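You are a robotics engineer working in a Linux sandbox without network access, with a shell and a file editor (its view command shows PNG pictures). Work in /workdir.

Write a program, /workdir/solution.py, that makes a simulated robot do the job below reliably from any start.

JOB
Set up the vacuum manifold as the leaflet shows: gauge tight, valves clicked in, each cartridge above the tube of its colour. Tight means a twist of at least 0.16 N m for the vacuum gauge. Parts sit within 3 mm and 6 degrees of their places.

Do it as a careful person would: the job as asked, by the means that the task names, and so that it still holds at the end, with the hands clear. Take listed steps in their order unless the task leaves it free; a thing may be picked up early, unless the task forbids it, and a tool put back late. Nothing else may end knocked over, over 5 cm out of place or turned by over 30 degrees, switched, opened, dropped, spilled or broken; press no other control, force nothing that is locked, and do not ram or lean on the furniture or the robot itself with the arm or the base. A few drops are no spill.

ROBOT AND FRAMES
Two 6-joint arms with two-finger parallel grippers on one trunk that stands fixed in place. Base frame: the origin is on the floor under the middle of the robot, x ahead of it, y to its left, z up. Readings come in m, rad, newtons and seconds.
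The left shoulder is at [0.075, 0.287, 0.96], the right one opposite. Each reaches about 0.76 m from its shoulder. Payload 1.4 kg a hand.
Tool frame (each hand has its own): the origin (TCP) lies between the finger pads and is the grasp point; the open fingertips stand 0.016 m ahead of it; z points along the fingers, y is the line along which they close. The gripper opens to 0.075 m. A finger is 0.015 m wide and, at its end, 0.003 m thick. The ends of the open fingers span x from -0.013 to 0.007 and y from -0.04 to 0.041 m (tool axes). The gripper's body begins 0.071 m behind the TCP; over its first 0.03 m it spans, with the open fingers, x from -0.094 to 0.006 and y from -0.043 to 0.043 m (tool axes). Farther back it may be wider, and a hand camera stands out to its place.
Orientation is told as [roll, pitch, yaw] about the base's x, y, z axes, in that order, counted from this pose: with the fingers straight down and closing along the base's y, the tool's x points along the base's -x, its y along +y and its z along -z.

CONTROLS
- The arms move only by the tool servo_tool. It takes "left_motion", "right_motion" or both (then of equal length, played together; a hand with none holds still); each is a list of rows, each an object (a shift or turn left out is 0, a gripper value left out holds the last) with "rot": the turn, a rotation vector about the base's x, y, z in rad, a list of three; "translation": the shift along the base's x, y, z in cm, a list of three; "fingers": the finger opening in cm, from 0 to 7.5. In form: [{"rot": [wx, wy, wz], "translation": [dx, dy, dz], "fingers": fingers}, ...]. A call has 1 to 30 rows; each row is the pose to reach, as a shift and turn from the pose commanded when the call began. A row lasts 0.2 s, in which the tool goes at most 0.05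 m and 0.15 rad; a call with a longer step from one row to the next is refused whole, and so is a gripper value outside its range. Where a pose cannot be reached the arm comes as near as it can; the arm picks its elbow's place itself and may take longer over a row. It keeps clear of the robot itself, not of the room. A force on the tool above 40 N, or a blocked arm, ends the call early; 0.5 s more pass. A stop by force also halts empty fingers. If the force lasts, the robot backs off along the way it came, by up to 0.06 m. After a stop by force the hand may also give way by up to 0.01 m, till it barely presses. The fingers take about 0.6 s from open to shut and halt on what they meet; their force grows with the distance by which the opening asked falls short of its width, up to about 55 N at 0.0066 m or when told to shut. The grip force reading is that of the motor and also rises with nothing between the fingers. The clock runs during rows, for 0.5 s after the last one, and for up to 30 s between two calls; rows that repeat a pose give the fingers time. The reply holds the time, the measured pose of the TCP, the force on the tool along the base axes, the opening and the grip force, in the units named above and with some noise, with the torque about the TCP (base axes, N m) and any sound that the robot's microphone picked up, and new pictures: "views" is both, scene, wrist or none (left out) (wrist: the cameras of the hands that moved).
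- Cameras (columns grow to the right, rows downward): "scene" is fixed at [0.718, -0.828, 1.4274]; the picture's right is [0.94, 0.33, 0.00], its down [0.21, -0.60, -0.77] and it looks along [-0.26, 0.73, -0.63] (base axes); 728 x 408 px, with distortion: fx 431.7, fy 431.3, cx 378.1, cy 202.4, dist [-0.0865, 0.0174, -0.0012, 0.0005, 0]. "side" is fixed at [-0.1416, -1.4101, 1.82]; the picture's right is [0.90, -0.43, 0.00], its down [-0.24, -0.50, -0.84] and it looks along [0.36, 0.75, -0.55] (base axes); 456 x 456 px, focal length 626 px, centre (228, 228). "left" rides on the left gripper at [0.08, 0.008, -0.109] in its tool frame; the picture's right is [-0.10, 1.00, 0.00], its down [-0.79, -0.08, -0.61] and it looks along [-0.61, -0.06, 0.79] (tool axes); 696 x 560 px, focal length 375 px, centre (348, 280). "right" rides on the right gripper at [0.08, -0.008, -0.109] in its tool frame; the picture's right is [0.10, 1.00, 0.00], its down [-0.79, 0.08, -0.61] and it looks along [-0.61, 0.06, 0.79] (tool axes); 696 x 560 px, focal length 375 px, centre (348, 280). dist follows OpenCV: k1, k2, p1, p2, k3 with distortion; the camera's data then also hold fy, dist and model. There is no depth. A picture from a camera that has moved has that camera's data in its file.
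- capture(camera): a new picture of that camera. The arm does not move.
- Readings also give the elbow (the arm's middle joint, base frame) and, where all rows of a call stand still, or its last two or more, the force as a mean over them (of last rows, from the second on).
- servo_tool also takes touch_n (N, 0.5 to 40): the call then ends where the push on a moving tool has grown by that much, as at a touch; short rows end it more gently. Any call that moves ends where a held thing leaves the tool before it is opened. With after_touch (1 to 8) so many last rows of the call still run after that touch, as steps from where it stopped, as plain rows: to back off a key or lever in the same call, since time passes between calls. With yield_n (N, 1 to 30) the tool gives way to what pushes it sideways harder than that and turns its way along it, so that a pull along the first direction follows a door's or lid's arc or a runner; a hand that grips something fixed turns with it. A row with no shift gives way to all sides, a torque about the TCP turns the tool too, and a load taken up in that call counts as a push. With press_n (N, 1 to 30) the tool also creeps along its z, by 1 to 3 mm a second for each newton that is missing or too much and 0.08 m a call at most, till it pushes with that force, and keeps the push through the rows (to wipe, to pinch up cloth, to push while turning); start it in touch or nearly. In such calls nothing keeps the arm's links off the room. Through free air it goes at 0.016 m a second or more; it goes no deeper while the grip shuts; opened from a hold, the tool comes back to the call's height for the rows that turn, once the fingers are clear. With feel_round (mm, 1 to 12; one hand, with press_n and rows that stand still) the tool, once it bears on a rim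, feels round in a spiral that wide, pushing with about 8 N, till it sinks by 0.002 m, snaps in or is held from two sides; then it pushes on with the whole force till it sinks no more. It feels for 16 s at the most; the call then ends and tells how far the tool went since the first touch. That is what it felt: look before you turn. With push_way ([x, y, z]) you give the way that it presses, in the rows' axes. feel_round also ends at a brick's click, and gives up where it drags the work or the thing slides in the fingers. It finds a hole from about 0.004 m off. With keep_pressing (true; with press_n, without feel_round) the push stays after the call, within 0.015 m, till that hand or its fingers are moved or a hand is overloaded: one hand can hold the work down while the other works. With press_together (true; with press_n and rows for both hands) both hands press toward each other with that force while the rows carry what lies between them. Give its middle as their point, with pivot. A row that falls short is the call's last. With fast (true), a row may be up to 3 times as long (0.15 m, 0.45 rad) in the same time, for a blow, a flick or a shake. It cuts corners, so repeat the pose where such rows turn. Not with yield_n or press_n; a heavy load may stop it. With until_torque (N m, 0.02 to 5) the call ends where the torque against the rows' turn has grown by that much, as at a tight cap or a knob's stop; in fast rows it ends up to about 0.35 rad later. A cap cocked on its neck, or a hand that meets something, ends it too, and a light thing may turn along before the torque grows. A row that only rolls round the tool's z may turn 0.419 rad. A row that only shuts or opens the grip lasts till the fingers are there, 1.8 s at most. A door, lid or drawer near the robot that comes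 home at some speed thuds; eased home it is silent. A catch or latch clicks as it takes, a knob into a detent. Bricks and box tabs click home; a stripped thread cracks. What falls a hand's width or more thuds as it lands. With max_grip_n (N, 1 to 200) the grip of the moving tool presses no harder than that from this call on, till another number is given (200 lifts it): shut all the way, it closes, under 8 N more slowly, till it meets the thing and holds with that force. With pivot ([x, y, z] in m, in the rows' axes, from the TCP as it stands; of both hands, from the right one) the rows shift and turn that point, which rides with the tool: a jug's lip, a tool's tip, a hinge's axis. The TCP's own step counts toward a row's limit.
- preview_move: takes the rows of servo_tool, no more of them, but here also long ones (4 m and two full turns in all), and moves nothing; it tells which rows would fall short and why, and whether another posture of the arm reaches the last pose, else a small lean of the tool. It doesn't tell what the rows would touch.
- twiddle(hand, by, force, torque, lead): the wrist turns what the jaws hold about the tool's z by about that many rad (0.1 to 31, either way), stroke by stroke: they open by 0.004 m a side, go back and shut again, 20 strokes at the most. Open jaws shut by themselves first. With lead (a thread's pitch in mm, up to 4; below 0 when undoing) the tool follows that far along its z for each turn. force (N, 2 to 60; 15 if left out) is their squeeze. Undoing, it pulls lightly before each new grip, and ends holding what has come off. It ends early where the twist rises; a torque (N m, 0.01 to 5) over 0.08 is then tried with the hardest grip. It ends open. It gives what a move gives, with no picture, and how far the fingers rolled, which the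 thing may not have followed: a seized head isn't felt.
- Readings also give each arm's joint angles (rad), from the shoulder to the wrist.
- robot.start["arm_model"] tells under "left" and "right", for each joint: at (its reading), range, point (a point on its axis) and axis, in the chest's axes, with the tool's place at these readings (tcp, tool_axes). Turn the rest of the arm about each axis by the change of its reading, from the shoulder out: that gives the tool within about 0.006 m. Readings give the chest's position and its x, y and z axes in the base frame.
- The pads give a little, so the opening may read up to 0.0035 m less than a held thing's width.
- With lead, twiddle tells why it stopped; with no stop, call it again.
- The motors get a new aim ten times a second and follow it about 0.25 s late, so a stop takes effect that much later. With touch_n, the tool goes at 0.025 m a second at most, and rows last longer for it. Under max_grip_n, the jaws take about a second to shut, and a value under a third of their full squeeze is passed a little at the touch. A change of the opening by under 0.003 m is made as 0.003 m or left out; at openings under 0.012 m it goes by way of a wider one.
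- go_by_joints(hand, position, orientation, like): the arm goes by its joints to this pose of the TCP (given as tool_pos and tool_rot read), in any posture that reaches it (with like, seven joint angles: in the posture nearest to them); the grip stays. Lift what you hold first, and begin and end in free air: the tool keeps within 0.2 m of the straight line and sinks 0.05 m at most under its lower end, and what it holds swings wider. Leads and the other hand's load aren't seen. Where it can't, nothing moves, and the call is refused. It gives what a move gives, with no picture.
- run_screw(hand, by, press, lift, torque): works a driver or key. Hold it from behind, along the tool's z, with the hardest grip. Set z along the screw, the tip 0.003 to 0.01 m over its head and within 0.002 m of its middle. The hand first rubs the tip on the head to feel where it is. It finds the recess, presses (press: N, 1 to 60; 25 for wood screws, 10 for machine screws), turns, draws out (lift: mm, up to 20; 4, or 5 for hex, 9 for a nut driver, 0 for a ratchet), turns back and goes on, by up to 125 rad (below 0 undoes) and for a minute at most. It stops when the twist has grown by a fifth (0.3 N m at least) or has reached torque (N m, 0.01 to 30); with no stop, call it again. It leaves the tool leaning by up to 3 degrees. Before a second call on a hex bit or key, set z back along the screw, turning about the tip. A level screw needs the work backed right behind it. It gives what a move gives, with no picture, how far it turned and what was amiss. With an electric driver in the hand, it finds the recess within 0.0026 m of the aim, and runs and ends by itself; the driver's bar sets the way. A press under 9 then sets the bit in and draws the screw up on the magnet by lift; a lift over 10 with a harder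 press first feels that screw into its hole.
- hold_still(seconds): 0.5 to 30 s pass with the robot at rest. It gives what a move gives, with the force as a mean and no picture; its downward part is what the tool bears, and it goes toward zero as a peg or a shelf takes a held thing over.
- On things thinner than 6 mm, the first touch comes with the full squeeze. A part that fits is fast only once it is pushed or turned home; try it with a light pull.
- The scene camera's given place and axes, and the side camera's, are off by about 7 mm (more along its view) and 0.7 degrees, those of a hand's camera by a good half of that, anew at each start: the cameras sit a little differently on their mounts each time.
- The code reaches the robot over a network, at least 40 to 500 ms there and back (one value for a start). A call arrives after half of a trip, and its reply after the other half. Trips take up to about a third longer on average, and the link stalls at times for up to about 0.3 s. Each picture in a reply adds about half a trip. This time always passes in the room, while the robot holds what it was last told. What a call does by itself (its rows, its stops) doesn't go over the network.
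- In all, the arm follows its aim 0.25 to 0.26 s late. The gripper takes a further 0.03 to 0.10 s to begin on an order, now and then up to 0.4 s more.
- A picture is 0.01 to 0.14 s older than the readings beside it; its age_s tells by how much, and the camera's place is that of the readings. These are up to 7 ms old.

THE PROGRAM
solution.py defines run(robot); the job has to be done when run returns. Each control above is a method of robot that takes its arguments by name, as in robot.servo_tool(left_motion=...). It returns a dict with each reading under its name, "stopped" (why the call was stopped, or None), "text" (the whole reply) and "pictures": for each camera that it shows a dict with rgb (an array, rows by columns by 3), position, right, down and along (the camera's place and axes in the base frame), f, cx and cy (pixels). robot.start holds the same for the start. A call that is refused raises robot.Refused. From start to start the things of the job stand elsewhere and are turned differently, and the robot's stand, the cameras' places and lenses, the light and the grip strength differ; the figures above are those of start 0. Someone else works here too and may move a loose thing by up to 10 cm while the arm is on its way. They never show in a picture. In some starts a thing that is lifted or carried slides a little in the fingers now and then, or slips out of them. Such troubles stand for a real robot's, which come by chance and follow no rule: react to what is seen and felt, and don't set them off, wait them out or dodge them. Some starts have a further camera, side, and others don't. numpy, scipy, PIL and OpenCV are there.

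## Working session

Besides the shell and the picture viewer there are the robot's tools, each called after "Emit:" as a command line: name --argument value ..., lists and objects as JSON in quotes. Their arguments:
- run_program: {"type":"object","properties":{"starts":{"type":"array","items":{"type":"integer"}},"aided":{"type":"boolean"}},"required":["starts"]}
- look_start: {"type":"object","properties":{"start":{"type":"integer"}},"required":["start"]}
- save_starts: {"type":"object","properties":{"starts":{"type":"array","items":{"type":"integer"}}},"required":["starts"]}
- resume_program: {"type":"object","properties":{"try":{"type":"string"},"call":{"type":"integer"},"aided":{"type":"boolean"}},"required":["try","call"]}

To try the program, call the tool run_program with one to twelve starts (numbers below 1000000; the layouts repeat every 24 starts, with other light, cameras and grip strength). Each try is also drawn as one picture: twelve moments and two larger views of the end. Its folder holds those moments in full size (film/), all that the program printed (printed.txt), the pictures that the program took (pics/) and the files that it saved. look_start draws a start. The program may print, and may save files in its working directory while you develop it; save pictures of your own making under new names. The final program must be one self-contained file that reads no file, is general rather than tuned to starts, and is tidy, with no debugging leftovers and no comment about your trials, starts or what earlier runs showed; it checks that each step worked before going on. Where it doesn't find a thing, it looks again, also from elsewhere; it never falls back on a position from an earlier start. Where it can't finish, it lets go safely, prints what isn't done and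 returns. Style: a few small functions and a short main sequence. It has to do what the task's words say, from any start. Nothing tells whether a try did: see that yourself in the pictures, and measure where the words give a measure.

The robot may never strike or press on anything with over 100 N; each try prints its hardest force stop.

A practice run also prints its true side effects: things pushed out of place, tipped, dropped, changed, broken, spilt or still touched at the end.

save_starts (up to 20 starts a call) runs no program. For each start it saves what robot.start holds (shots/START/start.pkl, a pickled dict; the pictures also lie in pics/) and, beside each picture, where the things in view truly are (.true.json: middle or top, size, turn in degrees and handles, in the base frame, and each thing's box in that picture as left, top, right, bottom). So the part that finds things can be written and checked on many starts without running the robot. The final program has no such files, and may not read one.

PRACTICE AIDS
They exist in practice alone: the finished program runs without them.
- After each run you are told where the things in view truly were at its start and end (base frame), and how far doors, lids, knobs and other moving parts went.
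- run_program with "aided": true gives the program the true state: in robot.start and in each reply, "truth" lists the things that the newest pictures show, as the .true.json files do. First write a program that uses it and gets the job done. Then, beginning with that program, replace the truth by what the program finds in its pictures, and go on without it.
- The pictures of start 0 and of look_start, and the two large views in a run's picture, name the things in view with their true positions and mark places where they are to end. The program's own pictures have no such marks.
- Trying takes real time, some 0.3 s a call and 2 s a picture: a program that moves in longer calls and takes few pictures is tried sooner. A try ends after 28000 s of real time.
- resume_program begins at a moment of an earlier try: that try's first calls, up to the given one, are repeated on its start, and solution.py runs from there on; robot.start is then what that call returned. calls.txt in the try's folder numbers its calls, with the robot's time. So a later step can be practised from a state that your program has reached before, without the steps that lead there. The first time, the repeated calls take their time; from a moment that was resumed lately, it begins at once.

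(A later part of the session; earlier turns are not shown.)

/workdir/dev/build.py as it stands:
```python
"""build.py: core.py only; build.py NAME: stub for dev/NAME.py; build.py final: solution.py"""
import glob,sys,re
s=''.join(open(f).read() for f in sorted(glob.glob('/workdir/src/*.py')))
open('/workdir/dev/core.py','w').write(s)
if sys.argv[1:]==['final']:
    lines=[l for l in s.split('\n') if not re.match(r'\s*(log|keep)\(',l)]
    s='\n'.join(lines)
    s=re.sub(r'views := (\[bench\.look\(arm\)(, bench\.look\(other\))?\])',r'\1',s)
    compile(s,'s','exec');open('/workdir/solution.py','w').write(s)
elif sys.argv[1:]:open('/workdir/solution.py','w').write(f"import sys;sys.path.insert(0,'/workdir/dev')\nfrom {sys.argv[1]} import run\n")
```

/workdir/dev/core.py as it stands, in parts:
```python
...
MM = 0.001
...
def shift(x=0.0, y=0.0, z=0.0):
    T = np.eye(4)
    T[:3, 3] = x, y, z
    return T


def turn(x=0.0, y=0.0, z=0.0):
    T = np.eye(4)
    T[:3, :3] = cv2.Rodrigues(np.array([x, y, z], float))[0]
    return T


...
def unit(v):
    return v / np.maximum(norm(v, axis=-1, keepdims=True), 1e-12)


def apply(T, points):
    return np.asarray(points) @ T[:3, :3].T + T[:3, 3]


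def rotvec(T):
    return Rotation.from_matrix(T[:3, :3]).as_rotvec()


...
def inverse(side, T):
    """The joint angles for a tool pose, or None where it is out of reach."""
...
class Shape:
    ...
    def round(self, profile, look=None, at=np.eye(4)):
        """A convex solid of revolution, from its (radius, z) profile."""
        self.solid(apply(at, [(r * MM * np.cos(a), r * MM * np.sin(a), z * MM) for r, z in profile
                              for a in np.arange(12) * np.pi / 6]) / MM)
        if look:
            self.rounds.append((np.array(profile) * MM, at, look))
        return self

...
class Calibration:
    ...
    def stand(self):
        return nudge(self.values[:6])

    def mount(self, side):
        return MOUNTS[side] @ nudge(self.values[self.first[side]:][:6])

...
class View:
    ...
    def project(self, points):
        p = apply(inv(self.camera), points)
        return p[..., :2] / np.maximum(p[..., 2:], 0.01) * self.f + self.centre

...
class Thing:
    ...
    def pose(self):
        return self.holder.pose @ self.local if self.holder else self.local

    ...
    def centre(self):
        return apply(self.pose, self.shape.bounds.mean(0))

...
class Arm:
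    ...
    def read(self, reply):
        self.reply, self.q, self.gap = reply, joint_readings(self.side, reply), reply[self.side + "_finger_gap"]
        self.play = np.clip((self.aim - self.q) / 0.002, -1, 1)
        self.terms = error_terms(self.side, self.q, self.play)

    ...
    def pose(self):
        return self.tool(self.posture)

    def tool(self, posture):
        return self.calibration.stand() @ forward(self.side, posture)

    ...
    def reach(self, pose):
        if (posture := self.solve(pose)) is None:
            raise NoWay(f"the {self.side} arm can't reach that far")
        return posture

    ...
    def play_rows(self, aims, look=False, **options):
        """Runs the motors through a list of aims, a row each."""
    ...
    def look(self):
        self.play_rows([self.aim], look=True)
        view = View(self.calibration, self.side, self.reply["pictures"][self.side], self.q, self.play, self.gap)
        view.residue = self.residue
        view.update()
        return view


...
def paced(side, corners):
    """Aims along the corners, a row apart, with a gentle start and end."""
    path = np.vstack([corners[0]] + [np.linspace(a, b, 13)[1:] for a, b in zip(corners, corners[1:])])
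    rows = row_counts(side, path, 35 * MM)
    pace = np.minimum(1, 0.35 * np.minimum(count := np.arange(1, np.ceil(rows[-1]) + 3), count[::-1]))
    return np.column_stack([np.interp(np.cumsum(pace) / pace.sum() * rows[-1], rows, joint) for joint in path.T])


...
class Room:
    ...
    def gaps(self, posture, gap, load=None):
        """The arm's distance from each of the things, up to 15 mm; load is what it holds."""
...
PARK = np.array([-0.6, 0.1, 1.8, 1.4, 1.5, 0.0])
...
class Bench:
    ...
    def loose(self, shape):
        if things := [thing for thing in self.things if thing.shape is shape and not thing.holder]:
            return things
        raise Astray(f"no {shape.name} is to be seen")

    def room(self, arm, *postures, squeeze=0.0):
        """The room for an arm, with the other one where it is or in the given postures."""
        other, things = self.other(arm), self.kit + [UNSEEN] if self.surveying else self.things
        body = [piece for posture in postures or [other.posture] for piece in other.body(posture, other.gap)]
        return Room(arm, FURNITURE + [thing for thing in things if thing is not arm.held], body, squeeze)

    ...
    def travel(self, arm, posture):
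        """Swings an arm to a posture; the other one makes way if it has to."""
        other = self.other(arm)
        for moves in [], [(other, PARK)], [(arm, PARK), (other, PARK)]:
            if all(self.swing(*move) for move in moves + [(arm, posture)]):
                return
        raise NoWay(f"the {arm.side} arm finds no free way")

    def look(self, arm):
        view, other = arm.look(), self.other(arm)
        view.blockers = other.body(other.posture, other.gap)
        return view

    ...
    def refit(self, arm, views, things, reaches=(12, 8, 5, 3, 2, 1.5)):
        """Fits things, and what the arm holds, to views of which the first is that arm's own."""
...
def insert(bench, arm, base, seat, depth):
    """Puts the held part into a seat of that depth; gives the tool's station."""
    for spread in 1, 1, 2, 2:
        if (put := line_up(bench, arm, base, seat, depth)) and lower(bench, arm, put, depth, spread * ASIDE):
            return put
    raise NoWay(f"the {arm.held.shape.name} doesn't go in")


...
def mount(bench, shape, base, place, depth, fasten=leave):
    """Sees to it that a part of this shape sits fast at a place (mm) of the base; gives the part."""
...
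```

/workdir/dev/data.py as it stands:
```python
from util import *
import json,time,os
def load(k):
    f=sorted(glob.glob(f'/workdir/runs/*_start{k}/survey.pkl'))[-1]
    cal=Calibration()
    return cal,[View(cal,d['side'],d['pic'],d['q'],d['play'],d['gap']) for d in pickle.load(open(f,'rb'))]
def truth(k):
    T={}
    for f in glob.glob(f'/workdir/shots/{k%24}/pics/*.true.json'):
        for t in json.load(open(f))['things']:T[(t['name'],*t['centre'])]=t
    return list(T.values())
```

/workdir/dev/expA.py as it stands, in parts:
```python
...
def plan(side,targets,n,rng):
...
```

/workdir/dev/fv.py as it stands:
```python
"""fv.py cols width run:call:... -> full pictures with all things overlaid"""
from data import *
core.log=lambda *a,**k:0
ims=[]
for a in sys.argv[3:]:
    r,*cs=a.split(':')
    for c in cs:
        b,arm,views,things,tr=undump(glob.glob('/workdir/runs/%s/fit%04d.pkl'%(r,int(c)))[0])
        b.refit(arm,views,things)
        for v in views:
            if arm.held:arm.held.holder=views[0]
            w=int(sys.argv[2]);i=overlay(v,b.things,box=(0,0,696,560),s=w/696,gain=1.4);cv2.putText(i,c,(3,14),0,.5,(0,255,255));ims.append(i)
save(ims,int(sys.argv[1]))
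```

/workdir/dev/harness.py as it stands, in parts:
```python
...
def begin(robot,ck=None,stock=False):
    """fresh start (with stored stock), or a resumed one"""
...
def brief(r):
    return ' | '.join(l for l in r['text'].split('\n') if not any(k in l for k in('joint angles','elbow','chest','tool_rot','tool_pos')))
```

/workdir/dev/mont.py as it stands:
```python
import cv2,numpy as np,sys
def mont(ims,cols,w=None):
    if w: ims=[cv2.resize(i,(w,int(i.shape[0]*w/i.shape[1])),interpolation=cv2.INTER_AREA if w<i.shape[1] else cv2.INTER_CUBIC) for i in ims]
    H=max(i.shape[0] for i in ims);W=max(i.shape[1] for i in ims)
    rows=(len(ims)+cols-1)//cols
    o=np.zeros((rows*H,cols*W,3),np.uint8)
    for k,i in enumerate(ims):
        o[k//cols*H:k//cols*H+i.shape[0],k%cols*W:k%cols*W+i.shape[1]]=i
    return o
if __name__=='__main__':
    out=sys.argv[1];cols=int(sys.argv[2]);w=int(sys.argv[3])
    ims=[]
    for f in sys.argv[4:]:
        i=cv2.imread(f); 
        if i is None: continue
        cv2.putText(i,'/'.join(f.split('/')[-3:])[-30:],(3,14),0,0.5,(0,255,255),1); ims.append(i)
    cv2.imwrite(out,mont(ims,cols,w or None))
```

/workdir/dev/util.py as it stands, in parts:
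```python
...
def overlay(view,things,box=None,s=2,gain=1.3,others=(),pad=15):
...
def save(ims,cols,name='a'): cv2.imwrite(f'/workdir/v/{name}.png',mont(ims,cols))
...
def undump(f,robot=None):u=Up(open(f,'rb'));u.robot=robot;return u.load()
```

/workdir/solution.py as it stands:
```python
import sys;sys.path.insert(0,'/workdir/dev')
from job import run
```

View /workdir/v/a.png

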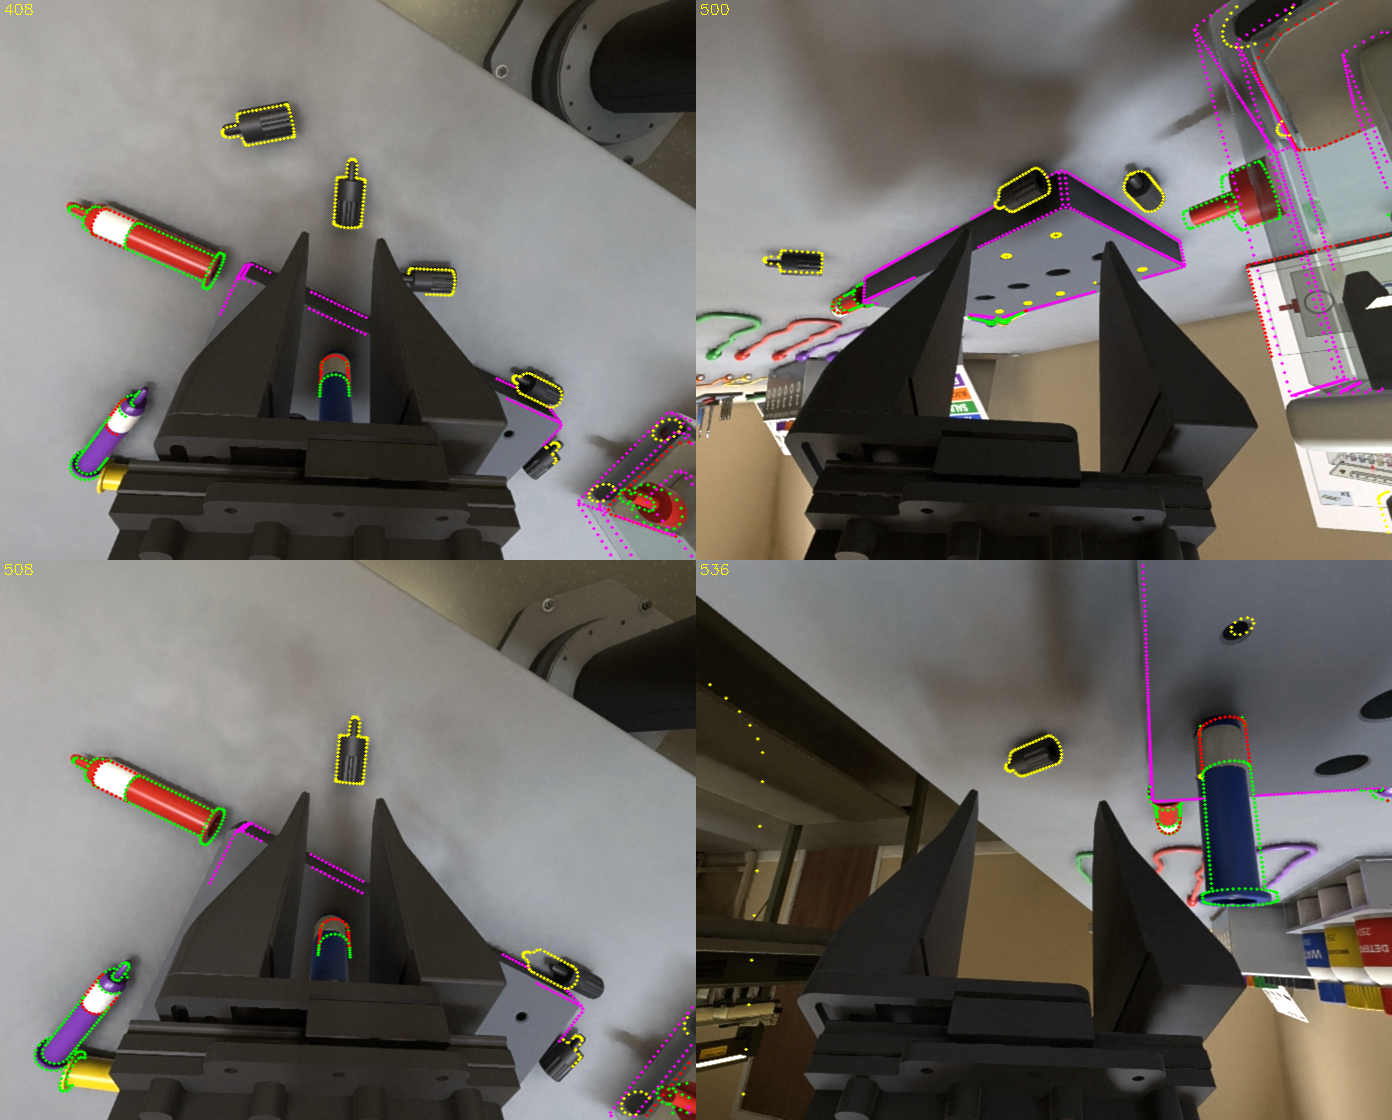

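```bash
cd /workdir/dev; cat > grips.py <<'E'
from data import *
import re
for r in sorted(glob.glob('/workdir/runs/%s_*'%sys.argv[1])):
    L=open(r+'/log.txt').read().split('\n');out=[]
    for i,l in enumerate(L):
        if (m:=re.match(r'\[(\d+) [^]]*\] spot',l)):
            n=int(m[1]);plan=L[i-1].split('] ',1)[1]
            if not('valve' in plan or 'cartridge' in plan) or 'plan' not in plan:continue
            nxt=next(x for x in L[i+1:] if 'settle [' not in x).split('] ',1)[1]
            st=[x.split('settle ')[1] for x in itertools.takewhile(lambda x:'settle [' in x,L[i+1:])]
            b,arm,views,things,tr=undump(r+'/fit%04d.pkl'%n);p=things[0]
            if p.pose[2,2]>.9:continue
            y=arm.pose[:3,1];a=p.pose[:3,2];yaw=np.degrees(np.arcsin(abs(unit(y[:2])@unit(a[:2]))));roll=np.degrees(np.arcsin(abs(y[2])))
            ok=nxt.startswith('grip') and abs(float(nxt.split()[1])-14)<4
            print(r[-2:].strip('t'),n,p.shape.name[-9:][:3],'yaw %d roll %d open %d'%(round(yaw),round(roll),arm.gap/MM),'OK' if ok else 'BAD',nxt[:38],'' if ok else st[-1:],'' if ok else plan[-28:])
E
python3 grips.py 036 > g.txt; grep BAD g.txt; grep OK g.txt | awk '{print $3,"yaw",int(($5+7)/15)*15,"roll",int(($7+4)/8)*8}' | sort | uniq -c
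```

```text
0 380 val yaw 15 roll 24 open 27 BAD TROUBLE Astray the valve isn't where i [] left 6.85 [0 0 21] 0.86 5.46
0 534 val yaw 75 roll 8 open 51 BAD grip 30.8 [-0.6 0.2 1.3] ['[0.313 0.309 0.573]'] t 9.31 [0 -5 15.5] 7.15 1.67
0 549 val yaw 0 roll 0 open 27 BAD TROUBLE Astray the valve isn't where i [] right 4.4 [0 0 21] 1.15 1.15
0 630 val yaw 90 roll 0 open 37 BAD grip 30.4 [0.4 1.8 1.1] ['[-0.179 0.732 -0.61]']  10.73 [0 -5 15.5] 7.65 2.51
0 794 car yaw 15 roll 17 open 27 BAD TROUBLE Trouble something holds the ri ['[6.4 1.3 3.4]'] e right 8.88 [0 0 58] 2.65 6
0 801 car yaw 15 roll 24 open 33 BAD TROUBLE Astray the blue cartridge isn' [] ight 9.44 [0 0 58] 2.36 6.89
0 853 car yaw 14 roll 16 open 26 BAD TROUBLE NoWay the right arm can't reac [] ght 10.02 [0 0 58] 2.65 5.15
0 856 car yaw 15 roll 19 open 26 BAD TROUBLE Astray the blue cartridge isn' [] ight 6.03 [0 0 40] 1.65 4.14
0 904 car yaw 16 roll 8 open 31 BAD TROUBLE NoWay the right arm can't reac [] ight 10.03 [0 0 40] 1.5 5.38
0 906 car yaw 15 roll 8 open 26 BAD TROUBLE Trouble something holds the ri ['[-1.7 7.3 19.4]'] e right 6.96 [0 0 26] 1 4.35
0 913 car yaw 14 roll 17 open 26 BAD TROUBLE Trouble something holds the ri ['[7.5 0.3 -0.8]'] ight 6.08 [0 0 26] 1.15 4.72
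11 456 val yaw 45 roll 8 open 53 BAD grip 0 [4.2 -6.8 4.9] ['[-0.172 0.307 0.707]'] ight 9.27 [0 0 21] 0.62 7.52
11 465 val yaw 45 roll 8 open 53 BAD grip 0 [1.1 -4.5 2.2] ['[0.6 -2.6 1.2]'] ight 11.6 [0 0 21] 0.62 7.85
11 475 val yaw 0 roll 8 open 26 BAD TROUBLE Astray the valve isn't where i [] e right 9.75 [0 0 21] 0.62 4
11 716 car yaw 15 roll 17 open 34 BAD TROUBLE Trouble something holds the ri ['[1.2 -4.1 4.6]'] right 3.86 [0 0 26] 0.86 2.8
12 579 val yaw 30 roll 15 open 35 BAD TROUBLE Trouble something holds the ri ['[-2.9 1.2 7.2]'] ght 10.56 [0 0 21] 1.15 8.64
12 746 val yaw 29 roll 16 open 34 BAD TROUBLE Trouble something holds the ri ['[-8.6 0.6 5.3]'] ght 13.92 [0 0 21] 1.15 8.85
12 808 val yaw 10 roll 19 open 1 BAD swept valve [0.025 0.025 -0.014] ['[-0.583 -0.129 -0.135]'] ght 0 [459.7 -175 757.1] 0 0
12 862 val yaw 24 roll 13 open 1 BAD swept valve [0.025 0.025 -0.014] ['[-0.445 0.144 0.405]'] ght 0 [460.4 -174 756.8] 0 0
12 916 val yaw 45 roll 8 open 53 BAD grip 24 [1.1 2.9 -1.8] ['[0.3 3.3 -0.4]'] ght 10.68 [0 0 21] 0.62 8.87
12 926 val yaw 45 roll 0 open 47 BAD TROUBLE Trouble something holds the ri ['[3.3 -10.3 16.1]'] ight 12.39 [0 0 21] 0.62 8.5
12 981 car yaw 45 roll 0 open 52 BAD grip 18.9 [17.7 5 6.6] ['[0.6 -1 0.5]'] ght 12.73 [0 0 58] 3.75 8.91
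12 989 car yaw 0 roll 0 open 25 BAD TROUBLE Astray the red cartridge isn't [] right 8.71 [0 0 58] 4.44 4.2
14 408 val yaw 1 roll 0 open 26 BAD TROUBLE Trouble something holds the ri ['[13.5 0.9 12.9]'] right 5.42 [0 0 21] 1.15 3.7
14 500 val yaw 45 roll 8 open 52 BAD grip 23.8 [2.1 6.8 1.6] ['[-0.5 0.6 1.1]'] ht 11.97 [0 0 21] 0.62 10.06
14 508 val yaw 0 roll 1 open 25 BAD TROUBLE Trouble something holds the ri ['[12.1 -1.8 22.5]'] ight 6.93 [0 0 21] 0.86 5.22
14 515 val yaw 1 roll 0 open 25 BAD TROUBLE Trouble something holds the ri ['[14.8 -0.9 12.9]'] right 7.68 [0 0 21] 1.15 3.7
14 522 val yaw 0 roll 0 open 25 BAD TROUBLE Trouble something holds the ri ['[1.7 -4.9 26]'] ight 8.95 [0 0 21] 0.86 5.24
14 529 val yaw 0 roll 1 open 25 BAD TROUBLE Trouble something holds the ri ['[15.1 -1.1 12.9]'] ight 9.68 [0 0 21] 1.15 3.69
14 536 val yaw 45 roll 0 open 46 BAD grip 23.8 [0.504 0.1 -0.329] ['[-0.086 0.742 -0.015]']  right 10 [0 0 21] 0.62 7.98
14 545 val yaw 0 roll 1 open 25 BAD TROUBLE Trouble something holds the ri ['[3.6 -3.8 25.2]'] ght 10.96 [0 0 21] 0.86 5.24
19 564 val yaw 14 roll 16 open 33 BAD TROUBLE NoWay the right arm can't reac [] ight 4.78 [0 0 21] 0.86 3.42
19 849 car yaw 1 roll 8 open 28 BAD TROUBLE Astray the purple cartridge is [] ight 3.55 [0 0 26] 1.65 0.66
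3 568 val yaw 75 roll 0 open 51 BAD grip 31 [1.3 0.5 0.5] ['[1.2 0.7 0.3]'] ft 8.51 [0 5 15.5] 7.15 1.03
3 683 car yaw 16 roll 17 open 27 BAD TROUBLE Astray the green cartridge isn [] ight 7.13 [0 0 40] 1.65 5.33
4 446 val yaw 46 roll 8 open 54 BAD grip 23.9 [0.8 -0.7 1.5] ['[1.5 0.2 2.2]'] ght 10.33 [0 0 21] 1.15 8.78
5 647 car yaw 0 roll 0 open 27 BAD grip 18.2 [0.214 -0.098 -0.076] ['[0.4 -1.2 0.3]'] ight 3.04 [0 0 58] 2.12 0.86
6 324 val yaw 44 roll 7 open 54 BAD grip 24.5 [-1.5 -5.8 4.1] ['[0.1 -1.9 1.1]'] ht 12.81 [0 0 21] 1.15 11.26
6 419 val yaw 46 roll 0 open 54 BAD grip 0 [2.5 -4.8 3.3] ['[0.059 -0.233 0.409]'] ght 10.58 [0 0 21] 0.62 7.36
6 426 val yaw 44 roll 0 open 53 BAD grip 0 [-0.528 0.68 0.147] ['[-0.862 0.898 0.013]'] ght 11.72 [0 0 21] 0.62 6.51
6 435 val yaw 30 roll 0 open 41 BAD grip 0 [0.3 -0.9 1.7] ['[0.327 -0.553 -0.3]'] ght 10.68 [0 0 21] 0.62 3.46
6 445 val yaw 29 roll 7 open 42 BAD TROUBLE Astray the valve isn't where i [] ight 7.49 [0 0 21] 0.86 6.16
6 581 val yaw 75 roll 0 open 50 BAD grip 30.9 [-0.064 0.953 -0.242] ['[0.047 0.893 -0.138]'] ht 11.8 [0 -5 15.5] 8.94 2.4
7 705 car yaw 0 roll 0 open 28 BAD TROUBLE Astray the green cartridge isn [] ight 2.43 [0 0 26] 0.62 0.25
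     25 car yaw 0 roll 0
      2 car yaw 0 roll 16
      1 car yaw 0 roll 24
      7 car yaw 0 roll 8
      7 car yaw 15 roll 0
      4 car yaw 15 roll 16
      4 car yaw 15 roll 8
      1 car yaw 45 roll 0
     32 val yaw 0 roll 0
      1 val yaw 0 roll 16
      6 val yaw 0 roll 8
      6 val yaw 15 roll 0
      2 val yaw 15 roll 16
      1 val yaw 15 roll 32
      7 val yaw 15 roll 8
      1 val yaw 30 roll 0
      2 val yaw 30 roll 16
      3 val yaw 30 roll 8
      1 val yaw 45 roll 0
```

```bash
cd /workdir/dev; python3 fv.py 3 500 036_start0:794:801:853:856:906:913 036_start11:716 036_start12:579:746;  cut -c1-170 ../runs/036_start0/log.txt | sed 's/ [0-9]*s [0-9]*s [0-9]*s\]//' | awk '{n=substr($1,2)+0} n>=790 && n<=955' | grep -v CHECKP | sed 's/@.*//'
```

```text
[792 seated green cartridge True 0.63 231 [0.534 -0.284 -0.075] [-0.548 -0.359 0]
[792 plan blue cartridge right 8.88 [0 0 58] 2.65 6
[794 spot 0.67 180 [2 1.8 -0] [-0 0 -0.768]
[796   settle [3.7 4.3 5.2]
[797   settle [3.4 3.6 2.9]
[798   settle [6.4 1.3 3.4]
[799 TROUBLE Trouble something holds the right arm back 
[799 plan blue cartridge right 9.44 [0 0 58] 2.36 6.89
[801 spot 0.021 165 [-0.6 4.4 0] [-0 0 -0.544]
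[801 TROUBLE Astray the blue cartridge isn't where it was 
[851 found blue cartridge 0.75 [0.591 -0.21 0.749] 0.049 [-2.3 -3 -1.7]
[851 stock 23 missing ()
[851 plan blue cartridge right 10.02 [0 0 58] 2.65 5.15
[853 spot 0.91 163 [6.4 4.1 -0] [-0.003 0.001 -0.721]
[854 TROUBLE NoWay the right arm can't reach that far 
[854 plan blue cartridge right 6.03 [0 0 40] 1.65 4.14
[856 spot 0.026 148 [-2.2 1.1 -0] [-0 -0 0.61]
[856 TROUBLE Astray the blue cartridge isn't where it was 
[902 found blue cartridge 0.73 [0.591 -0.208 0.751] 0.09 [-7.1 -2.2 2.2]
[902 stock 22 missing ()
[902 plan blue cartridge right 10.03 [0 0 40] 1.5 5.38
[904 spot 0.72 125 [5.2 1.6 -0.1] [0.002 -0 -0.53]
[904 TROUBLE NoWay the right arm can't reach that far 
[904 plan blue cartridge right 6.96 [0 0 26] 1 4.35
[906 spot 0.76 139 [3.5 -0.3 -0] [-0.003 0.001 -0.123]
[908   settle [-1.4 7.8 19.8]
[909   settle [-0.8 7.6 19.7]
[910   settle [-1.7 7.3 19.4]
[911 TROUBLE Trouble something holds the right arm back 
[911 plan blue cartridge right 6.08 [0 0 26] 1.15 4.72
[913 spot 0.76 170 [-9.2 -3.1 0] [0.002 -0 -0.761]
[915   settle [-1.9 5.7 17.6]
[916   settle [7.5 -0.4 -1.1]
[917   settle [7.5 0.3 -0.8]
[918 TROUBLE Trouble something holds the right arm back 
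[918 push back 89.15 93.38 [-91.3 -1.3]
[918 plan tank right 0.76 [-100 -47.5 50] 0.57 0.19
[920 spot 0.42 223 [-5.8 -2.6 -0] [0.017 -0.01 0.224]
[922   settle [-0.2 -0.3 1.1]
[924 slid [45.6 11.6 0.1] [31.5 20 0.5] [0.8 2.2 -10.1]
[931 inspect [0.431 0.009] -95.19 [1.2 6.1] ((tank 0.36 465) (cover 0.76 693) (rack 0.29 383) (gauge 0.76 196) (red tub 0.72 3) (yellow  0.46 3) (green 
[931 push back 90.06 65.34 [-77.7 1.8]
[932 plan tank right 0.58 [100 -47.5 50] 0.25 0.33
[934 spot 0.27 316 [-2.8 -0.4 0] [0.005 0.005 -0.316]
[936   settle [-0.767 -0.047 -0.334]
[938 slid [65.7 -16.7 0] [51.3 -25.1 -10.2] [-1.6 3.7 16.6]
[945 inspect [0.457 0.008] -82.68 [-0.4 -2.1] ((tank 0.59 263) (cover 0.8 731) (rack 0.15 89) (gauge 0.87 132) (red tub 0 0) (yellow  0 0) (green t 0 0)
[945 push back 39.28 65.11 [-52.2 0.3]
[946 plan tank right 0.53 [-100 -47.5 50] 0.41 0.12
[948 spot 0.49 247 [-2.9 -0 -0] [0.02 0.002 0.164]
[950   settle [-11.9 0.2 -6]
[951   settle [-11.4 0.4 -6.9]
[952   settle [-11 0.6 -7.6]
[953 TROUBLE Trouble something holds the right arm back 
[953 push back 41.82 68.32 [-55.1 0.3]
[954 plan tank left 0.44 [-100 -47.5 50] 0.25 0.19
```

View /workdir/v/a.png

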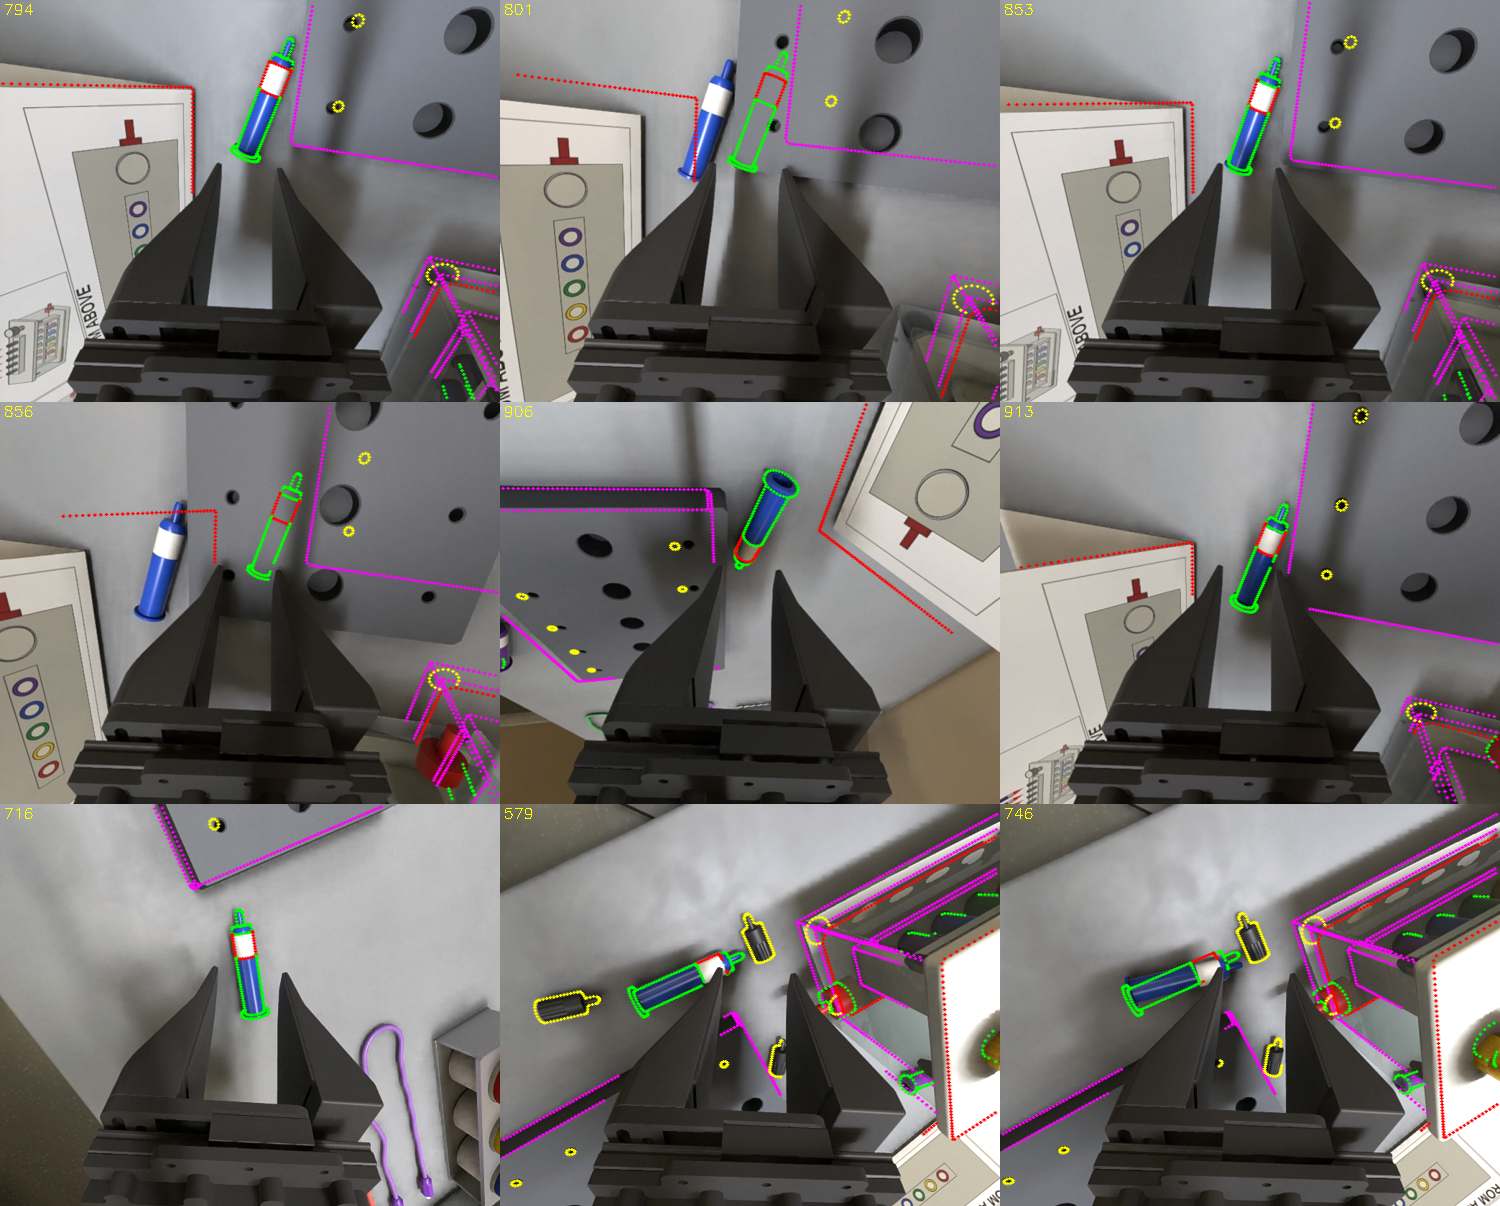

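```bash
cd /workdir/dev; sed -n '794,803p;852,858p' ../runs/036_start0/calls.txt | cut -c1-200; python3 - <<'E'
from data import *
for n in 794,801,853,856,904,906:
    b,arm,views,things,tr=undump('/workdir/runs/036_start0/fit%04d.pkl'%n)
    r=arm.reply;p=r['pictures']['right']
    print(n,arm.q,(arm.aim-arm.q).round(3),p.get('age_s'),r['right_ft_force'],(views[0].camera[:3,3]-p['position']).round(3),r['right_joint angles'][2])
E
```

```text
794 2040.5 s servo_tool
795 2041.8 s servo_tool
796 2045.2 s servo_tool
797 2048.2 s servo_tool
798 2051.2 s servo_tool
799 2052.0 s go_by_joints
800 2057.5 s servo_tool
801 2058.3 s servo_tool
802 2063.1 s servo_tool
803 2066.3 s servo_tool
852 2193.0 s servo_tool
853 2193.7 s servo_tool
854 2195.2 s servo_tool
855 2199.4 s servo_tool
856 2200.2 s servo_tool
857 2204.8 s servo_tool
858 2208.9 s servo_tool
794 [ 0.3636  1.216   0.6706  1.1299  1.8409 -1.1688] [-0.002 -0.003  0.031 -0.011  0.005 -0.003] 0.04 [2.0, 0.7, 0.4] [-0.007  0.017 -0.005] 0.0
801 [ 0.4392  1.213   0.7871  1.0072  2.0702 -1.063 ] [-0.001  0.027 -0.035  0.017  0.007  0.006] 0.024 [-4.2, -1.8, 0.2] [-0.009  0.016 -0.007] 0.0
853 [ 0.3634  1.2284  0.6724  1.1389  1.868  -1.1538] [ 0.001  0.009 -0.007 -0.    -0.005 -0.008] 0.027 [-1.2, -0.7, 0.3] [-0.007  0.015 -0.005] 0.0
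856 [ 0.344   1.1728  0.7055  1.1088  1.8661 -1.1689] [-0.003  0.051 -0.009  0.01  -0.005 -0.005] 0.025 [-5.2, 0.1, 4.3] [-0.006  0.017 -0.004] 0.0
904 [0.1939 1.2634 0.497  1.3675 1.85   1.7849] [-0.004  0.014 -0.014  0.007 -0.005  0.002] 0.03 [2.6, -0.1, 0.3] [-0.008  0.008 -0.   ] 0.0
906 [0.1727 1.2057 0.6241 1.298  1.8471 1.7802] [-0.004  0.019 -0.028  0.013 -0.003 -0.006] 0.039 [-4.8, -0.6, 0.6] [-0.008  0.009 -0.001] 0.0
```

```bash
cd /workdir/dev; cat > expL.py <<'E'
from harness import *
def run(robot):
    b=begin(robot,stock=True);r=CUR['robot'];a=b.arms[1]
    for n in 853,856,801:
        b2,arm,views,things,tr=undump('/workdir/runs/036_start0/fit%04d.pkl'%n)
        b.calibration.values=b2.calibration.values
        if n==853:
            b.travel(b.arms[0],PARK);b.travel(a,a.reach(arm.tool(arm.posture)@shift(z=-.05)))
        a.play_rows(paced('right',[a.aim,arm.aim]))
        for k in range(2):
            v=b.look(a);print(n,a.q,(a.aim-a.q).round(3),a.reply['right_ft_force'],a.reply['right_wrist_torque'])
            cv2.imwrite('p%d_%d.png'%(n,k),overlay(v,b2.things,box=(0,0,696,560),s=.6))
        cv2.imwrite('s%d.png'%n,np.asarray(r.capture(camera='scene')['pictures']['scene']['rgb'])[...,::-1])
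        g=b2.room(arm).gaps(arm.posture,arm.gap);print([(t.shape.name,round(x/MM)) for t,x in zip(b2.room(arm).things,g) if x<.0149])
E
python3 build.py expL
```

```text
(no output)
```

Emit:
run_program --starts '[0]' --aided true

```text
start 0: the program ran to its end; ended at 18 s after 14 calls; force stops 0; side effects: vm tank is still touched; picture: runs/037_start0/film.png
truly, at the start (base frame, m): collection rack middle [0.39, -0.043, 0.786], turned -83.0 degrees; manifold cover middle [0.453, 0.272, 0.765], turned 175.0 degrees; collection tube middle [0.496, -0.339, 0.783], turned -90.0 degrees; sorbent cartridge middle [0.452, -0.46, 0.748], turned -20.0 degrees; collection tube middle [0.497, -0.219, 0.783], turned -90.0 degrees; sorbent cartridge middle [0.615, -0.321, 0.748], turned 68.0 degrees; collection tube middle [0.495, -0.379, 0.783], turned -90.0 degrees; sorbent cartridge middle [0.339, -0.234, 0.748], turned 109.0 degrees; collection tube middle [0.496, -0.259, 0.783], turned -90.0 degrees; sorbent cartridge middle [0.589, -0.218, 0.748], turned 165.0 degrees; collection tube middle [0.496, -0.299, 0.783], turned -90.0 degrees; sorbent cartridge middle [0.373, -0.335, 0.748], turned -28.0 degrees; vacuum gauge middle [0.675, 0.284, 0.755], turned 133.0 degrees; flow valve middle [0.609, -0.42, 0.747], turned 141.0 degrees; flow valve middle [0.37, -0.288, 0.747], turned -24.0 degrees; flow valve middle [0.515, -0.185, 0.747], turned -1.0 degrees
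truly, at the end (base frame, m): collection rack middle [0.39, -0.043, 0.786], turned -83.0 degrees; manifold cover middle [0.453, 0.272, 0.765], turned 175.0 degrees; collection tube middle [0.496, -0.339, 0.783], turned -90.0 degrees; sorbent cartridge middle [0.452, -0.46, 0.748], turned -20.0 degrees; collection tube middle [0.497, -0.219, 0.783], turned -90.0 degrees; sorbent cartridge middle [0.615, -0.321, 0.748], turned 68.0 degrees; collection tube middle [0.495, -0.379, 0.783], turned -90.0 degrees; sorbent cartridge middle [0.339, -0.234, 0.748], turned 109.0 degrees; collection tube middle [0.496, -0.259, 0.783], turned -90.0 degrees; sorbent cartridge middle [0.589, -0.218, 0.748], turned 165.0 degrees; collection tube middle [0.496, -0.299, 0.783], turned -90.0 degrees; sorbent cartridge middle [0.373, -0.335, 0.748], turned -28.0 degrees; vacuum gauge middle [0.675, 0.284, 0.755], turned 133.0 degrees; flow valve middle [0.609, -0.42, 0.747], turned 141.0 degrees; flow valve middle [0.37, -0.288, 0.747], turned -24.0 degrees; flow valve middle [0.515, -0.185, 0.747], turned -1.0 degrees
853 [ 0.3772  1.1689  0.6462  1.2224  1.864  -1.1679] [-0.012  0.069  0.019 -0.084 -0.001  0.006] [-5.3, -0.6, 11.3] [0.64, 0.56, 0.21]
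853 [ 0.3772  1.1689  0.6462  1.2224  1.864  -1.1679] [-0.012  0.069  0.019 -0.084 -0.001  0.006] [-5.7, -0.8, 12.2] [0.61, 0.57, 0.2]
[]
856 [ 0.3538  1.1534  0.6878  1.1641  1.8482 -1.182 ] [-0.013  0.07   0.009 -0.046  0.013  0.008] [-3.2, 1.6, 11.0] [0.69, 0.58, 0.05]
856 [ 0.3538  1.1534  0.6878  1.1641  1.8482 -1.182 ] [-0.013  0.07   0.009 -0.046  0.013  0.008] [-3.4, 1.9, 10.7] [0.65, 0.64, 0.06]
[]
801 [ 0.4304  1.146   0.7312  1.1377  2.1309 -1.1141] [ 0.008  0.094  0.021 -0.114 -0.054  0.057] [-4.6, -3.5, 16.0] [0.87, 0.9, 0.43]
801 [ 0.4305  1.1463  0.7307  1.1381  2.1313 -1.114 ] [ 0.007  0.094  0.022 -0.114 -0.054  0.057] [-5.0, -2.6, 14.8] [0.91, 0.87, 0.41]
[]
```

```bash
cd /workdir/runs/037_start0; python3 - <<'E'
import cv2,sys
sys.path.insert(0,'/workdir/dev')
from mont import mont
cv2.imwrite('/workdir/v/a.png',mont([cv2.imread(f'p{n}_1.png') for n in (853,856,801)],3))
E
ls /workdir/runs/036_start0/pics | wc -l; cd /workdir/dev; python3 - <<'E'
from data import *
for n in 853,856:
    b,arm,views,things,tr=undump('/workdir/runs/036_start0/fit%04d.pkl'%n)
    print(brief(arm.reply) if 0 else arm.reply['text']);print(views[0].residue,views[0].joints-views[0].q)
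E
```

```text
564
t: 2193.7
left_tool_pos: [0.2368, 0.4048, 0.9758]
left_tool_rot: [-0.084, 0.178, 0.531]
left_ft_force: [0.5, -0.1, -0.5]
left_mean force: [0.0, 0.12, 0.15]
left_wrist_torque: [-0.01, -0.04, -0.01]
left_finger_gap: 0.0277
left_grasp_force: 0.1
left_joint angles: [-0.583, 0.077, 0.0, 1.81, 1.436, 1.497, -0.052]
left_elbow: [0.094, 0.3221, 1.2232]
right_tool_pos: [0.5814, -0.195, 0.8041]
right_tool_rot: [-0.218, 0.227, 1.476]
right_ft_force: [-1.2, -0.7, 0.3]
right_mean force: [-0.59, -0.72, 0.16]
right_wrist_torque: [0.03, -0.01, 0.0]
right_finger_gap: 0.0268
right_grasp_force: 0.0
right_joint angles: [0.363, 1.229, 0.0, 0.672, 1.138, 1.868, -1.154]
right_elbow: [0.3108, -0.2051, 1.049]
right joints allow a turn about the tool's z of: [0.349, -0.873]
chest position: [-0.0001, -0.0001, 0.9599]
chest axes: [[1.0, 0.0, 0.0], [0.0, 1.0, 0.0], [0.0, 0.0, 1.0]]
[0. 0. 0. 0. 0. 0.] [ 0.0141  0.0189  0.008  -0.0936  0.0021 -0.0273]
t: 2200.2
left_tool_pos: [0.2368, 0.4048, 0.9758]
left_tool_rot: [-0.084, 0.178, 0.531]
left_ft_force: [0.1, 0.1, -0.4]
left_mean force: [0.29, 0.0, -0.12]
left_wrist_torque: [0.02, 0.01, 0.03]
left_finger_gap: 0.0277
left_grasp_force: 0.0
left_joint angles: [-0.583, 0.077, 0.0, 1.81, 1.436, 1.497, -0.052]
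left_elbow: [0.094, 0.3221, 1.2232]
right_tool_pos: [0.5903, -0.2026, 0.824]
right_tool_rot: [-0.262, 0.206, 1.464]
right_ft_force: [-5.2, 0.1, 4.3]
right_mean force: [-4.38, -0.88, 3.79]
right_wrist_torque: [0.03, 0.09, -0.04]
right_finger_gap: 0.0268
right_grasp_force: 0.1
right_joint angles: [0.344, 1.173, 0.0, 0.705, 1.108, 1.866, -1.169]
right_elbow: [0.3079, -0.211, 1.0619]
right joints allow a turn about the tool's z of: [0.349, -0.873]
chest position: [-0.0002, -0.0, 0.9599]
chest axes: [[1.0, 0.0, 0.0001], [0.0, 1.0, -0.0001], [-0.0001, 0.0001, 1.0]]
[0. 0. 0. 0. 0. 0.] [ 0.0187  0.0188  0.0081 -0.0942  0.0021 -0.0273]
```

View /workdir/v/a.png

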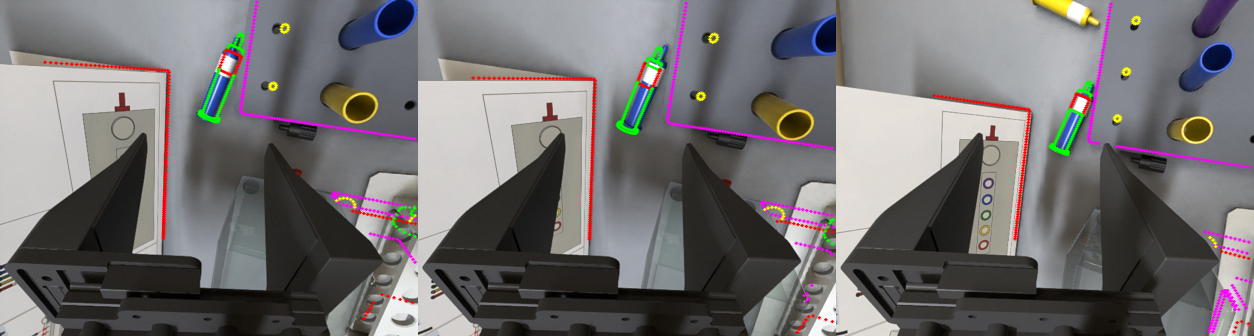

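```bash
cd /workdir/dev; python3 - <<'E'
from data import *
core.log=lambda *a,**k:0
ims=[]
for n in 853,856,801:
    b,arm,views,things,tr=undump('/workdir/runs/036_start0/fit%04d.pkl'%n)
    v=views[0];ims.append(overlay(v,b.things,box=(0,0,696,560),s=.6));p=arm.reply['pictures']['right']
    print({k:(np.round(x,3) if k!='rgb' else 0) for k,x in p.items()},v.camera[:3,:3].T.round(3))
    b.refit(arm,views,things);print(v.residue)
    print([(t['name'],t['centre'],t.get('box')) for t in tr])
save(ims,3)
E
```

```text
{'position': array([ 0.56 , -0.248,  0.928]), 'right': array([-0.981, -0.051, -0.187]), 'down': array([-0.122,  0.913,  0.39 ]), 'along': array([ 0.151,  0.406, -0.902]), 'f': np.float64(375.4), 'cx': np.float64(348.0), 'cy': np.float64(280.0), 'age_s': np.float64(0.027), 'rgb': 0} [[-0.962 -0.081 -0.26 ]
 [-0.182  0.901  0.393]
 [ 0.203  0.425 -0.882]]
[-0.0001 -0.0055 -0.0031 -0.0006  0.0007  0.    ]
[('collection rack', [0.416, 0.004, 0.797], None), ('manifold cover', [0.416, 0.005, 0.848], None), ('collection tube', [0.415, 0.065, 0.794], None), ('sorbent cartridge', [0.416, 0.065, 0.922], None), ('collection tube', [0.415, 0.034, 0.794], None), ('sorbent cartridge', [0.416, 0.035, 0.922], None), ('collection tube', [0.415, 0.004, 0.794], None), ('sorbent cartridge', [0.416, 0.005, 0.922], None), ('collection tube', [0.416, -0.026, 0.794], None), ('sorbent cartridge', [0.589, -0.218, 0.748], None), ('collection tube', [0.417, -0.056, 0.794], None), ('sorbent cartridge', [0.373, -0.335, 0.748], None), ('vacuum gauge', [0.418, -0.105, 0.879], None), ('flow valve', [0.416, 0.035, 0.881], None), ('flow valve', [0.416, 0.065, 0.881], None), ('flow valve', [0.417, -0.025, 0.881], None)]
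{'position': array([ 0.564, -0.256,  0.946]), 'right': array([-0.972, -0.045, -0.232]), 'down': array([-0.137,  0.907,  0.398]), 'along': array([ 0.192,  0.419, -0.888]), 'f': np.float64(375.4), 'cx': np.float64(348.0), 'cy': np.float64(280.0), 'age_s': np.float64(0.025), 'rgb': 0} [[-0.949 -0.077 -0.305]
 [-0.201  0.895  0.399]
 [ 0.243  0.44  -0.865]]
[-0. -0. -0. -0.  0. -0.]
[('collection rack', [0.416, 0.004, 0.797], None), ('manifold cover', [0.416, 0.005, 0.848], None), ('collection tube', [0.415, 0.065, 0.794], None), ('sorbent cartridge', [0.416, 0.065, 0.922], None), ('collection tube', [0.415, 0.034, 0.794], None), ('sorbent cartridge', [0.416, 0.035, 0.922], None), ('collection tube', [0.415, 0.004, 0.794], None), ('sorbent cartridge', [0.416, 0.005, 0.922], None), ('collection tube', [0.416, -0.026, 0.794], None), ('sorbent cartridge', [0.589, -0.218, 0.748], None), ('collection tube', [0.417, -0.056, 0.794], None), ('sorbent cartridge', [0.373, -0.335, 0.748], None), ('vacuum gauge', [0.418, -0.105, 0.879], None), ('flow valve', [0.416, 0.035, 0.881], None), ('flow valve', [0.416, 0.065, 0.881], None), ('flow valve', [0.417, -0.025, 0.881], None)]
{'position': array([ 0.54 , -0.214,  0.928]), 'right': array([-0.948, -0.058, -0.311]), 'down': array([-0.135,  0.963,  0.232]), 'along': array([ 0.286,  0.262, -0.922]), 'f': np.float64(375.4), 'cx': np.float64(348.0), 'cy': np.float64(280.0), 'age_s': np.float64(0.024), 'rgb': 0} [[-0.922 -0.086 -0.377]
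 [-0.187  0.953  0.239]
 [ 0.339  0.291 -0.895]]
[-0.0001  0.      0.      0.      0.      0.    ]
[('collection rack', [0.416, 0.004, 0.797], None), ('manifold cover', [0.416, 0.005, 0.848], None), ('collection tube', [0.415, 0.065, 0.794], None), ('sorbent cartridge', [0.416, 0.065, 0.922], None), ('collection tube', [0.415, 0.034, 0.794], None), ('sorbent cartridge', [0.416, 0.035, 0.922], None), ('collection tube', [0.415, 0.004, 0.794], None), ('sorbent cartridge', [0.416, 0.005, 0.922], None), ('collection tube', [0.416, -0.026, 0.794], None), ('sorbent cartridge', [0.589, -0.218, 0.748], None), ('collection tube', [0.417, -0.056, 0.794], None), ('sorbent cartridge', [0.373, -0.335, 0.748], None), ('vacuum gauge', [0.418, -0.105, 0.879], None), ('flow valve', [0.416, 0.035, 0.881], None), ('flow valve', [0.416, 0.065, 0.881], None), ('flow valve', [0.417, -0.055, 0.881], None)]
```

View /workdir/v/a.png

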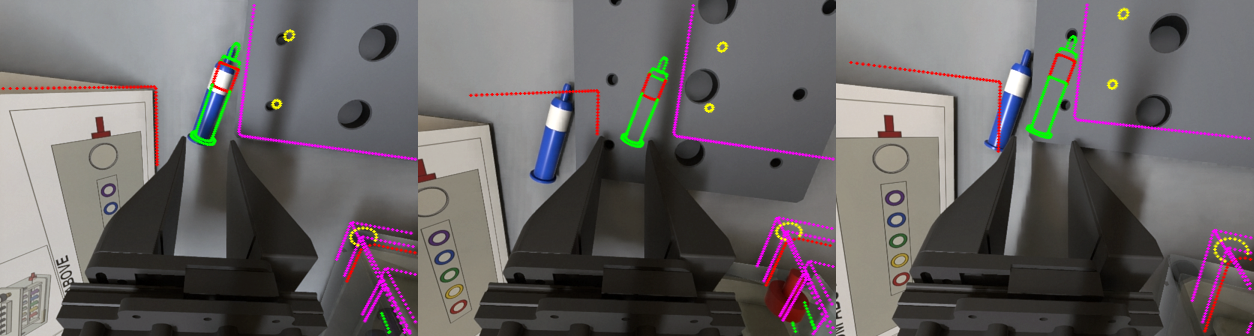

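```bash
cd /workdir/dev; python3 - <<'E'
from data import *
b,arm,views,things,tr=undump('/workdir/runs/036_start0/fit0856.pkl');v=views[0]
st=b.loose(STAND)[0];c=things[0]
print(v.project(apply(st.pose,np.array([(x,y,20) for x in(-80,-40) for y in(-52,0,52)])*MM))*.6+[418,0])
px=np.array([(543,178),(569,84),(608,145),(612,79),(690,151),(702,84),(748,163),(799,94)],float)
for sy in 1,-1:
  P=np.vstack([apply(c.pose,[(0,0,.073),(0,0,0)]),apply(st.pose,np.array([(-80,52*sy,20),(-40,52*sy,20),(-80,0,20),(-40,0,20),(-80,-52*sy,20),(-40,-52*sy,20)])*MM)])
  K=np.array([[v.f,0,v.centre[0]],[0,v.f,v.centre[1]],[0,0,1]]);C=inv(v.camera)
  k=[0,1,2,3,4,5,7];u=(px-[418,0])/.6
  ok,r,t=cv2.solvePnP(P[k],u[k],K,None,rotvec(C).reshape(3,1).copy(),C[:3,3].reshape(3,1).copy(),True)
  T=inv(shift(*t.ravel())@turn(*r.ravel()));tool=T@inv(b.calibration.mount('right'))
  print(abs(cv2.projectPoints(P,r,t,K,None)[0][:,0]-u).max(1).round(),(tool-v.pose)[:3,3],rotvec(inv(v.pose)@tool),inverse('right',inv(b.calibration.stand())@tool),v.joints)
E
python3 - <<'E'
import json,glob
for f in sorted(glob.glob('/workdir/runs/036_start0/pics/*_right.json'))[-60:]:
    d=json.load(open(f));
    if abs(d['position'][0]-.564)<.03 and abs(d['position'][1]+.24)<.03:print(f[-20:],{k:v for k,v in d.items() if k in('position','age_s','t')})
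E
```

```text
[[ 788.9642 -266.5413]
 [ 945.7134 -308.5129]
 [1159.8343 -365.8465]
 [ 759.9211 -130.4485]
 [ 886.1463 -147.7908]
 [1049.5103 -170.2356]]
[ 34. 124.  94.  64.  86.  59. 125. 159.] [-0.0119 -0.0375 -0.0554] [-1.4267 -0.6545 -1.7259] None [ 0.3627  1.1917  0.7136  1.0146  1.8682 -1.1962]
[22. 72. 80. 54. 82. 34. 94. 81.] [-0.0156 -0.0776 -0.0991] [-0.3289  1.7171 -0.2714] None [ 0.3627  1.1917  0.7136  1.0146  1.8682 -1.1962]
/pics/859_right.json {'position': [0.5639, -0.2456, 0.9305], 'age_s': 0.04}
/pics/866_right.json {'position': [0.54, -0.2137, 0.9284], 'age_s': 0.024}
/pics/920_right.json {'position': [0.5604, -0.2475, 0.9277], 'age_s': 0.027}
/pics/923_right.json {'position': [0.5635, -0.2565, 0.9458], 'age_s': 0.025}
```

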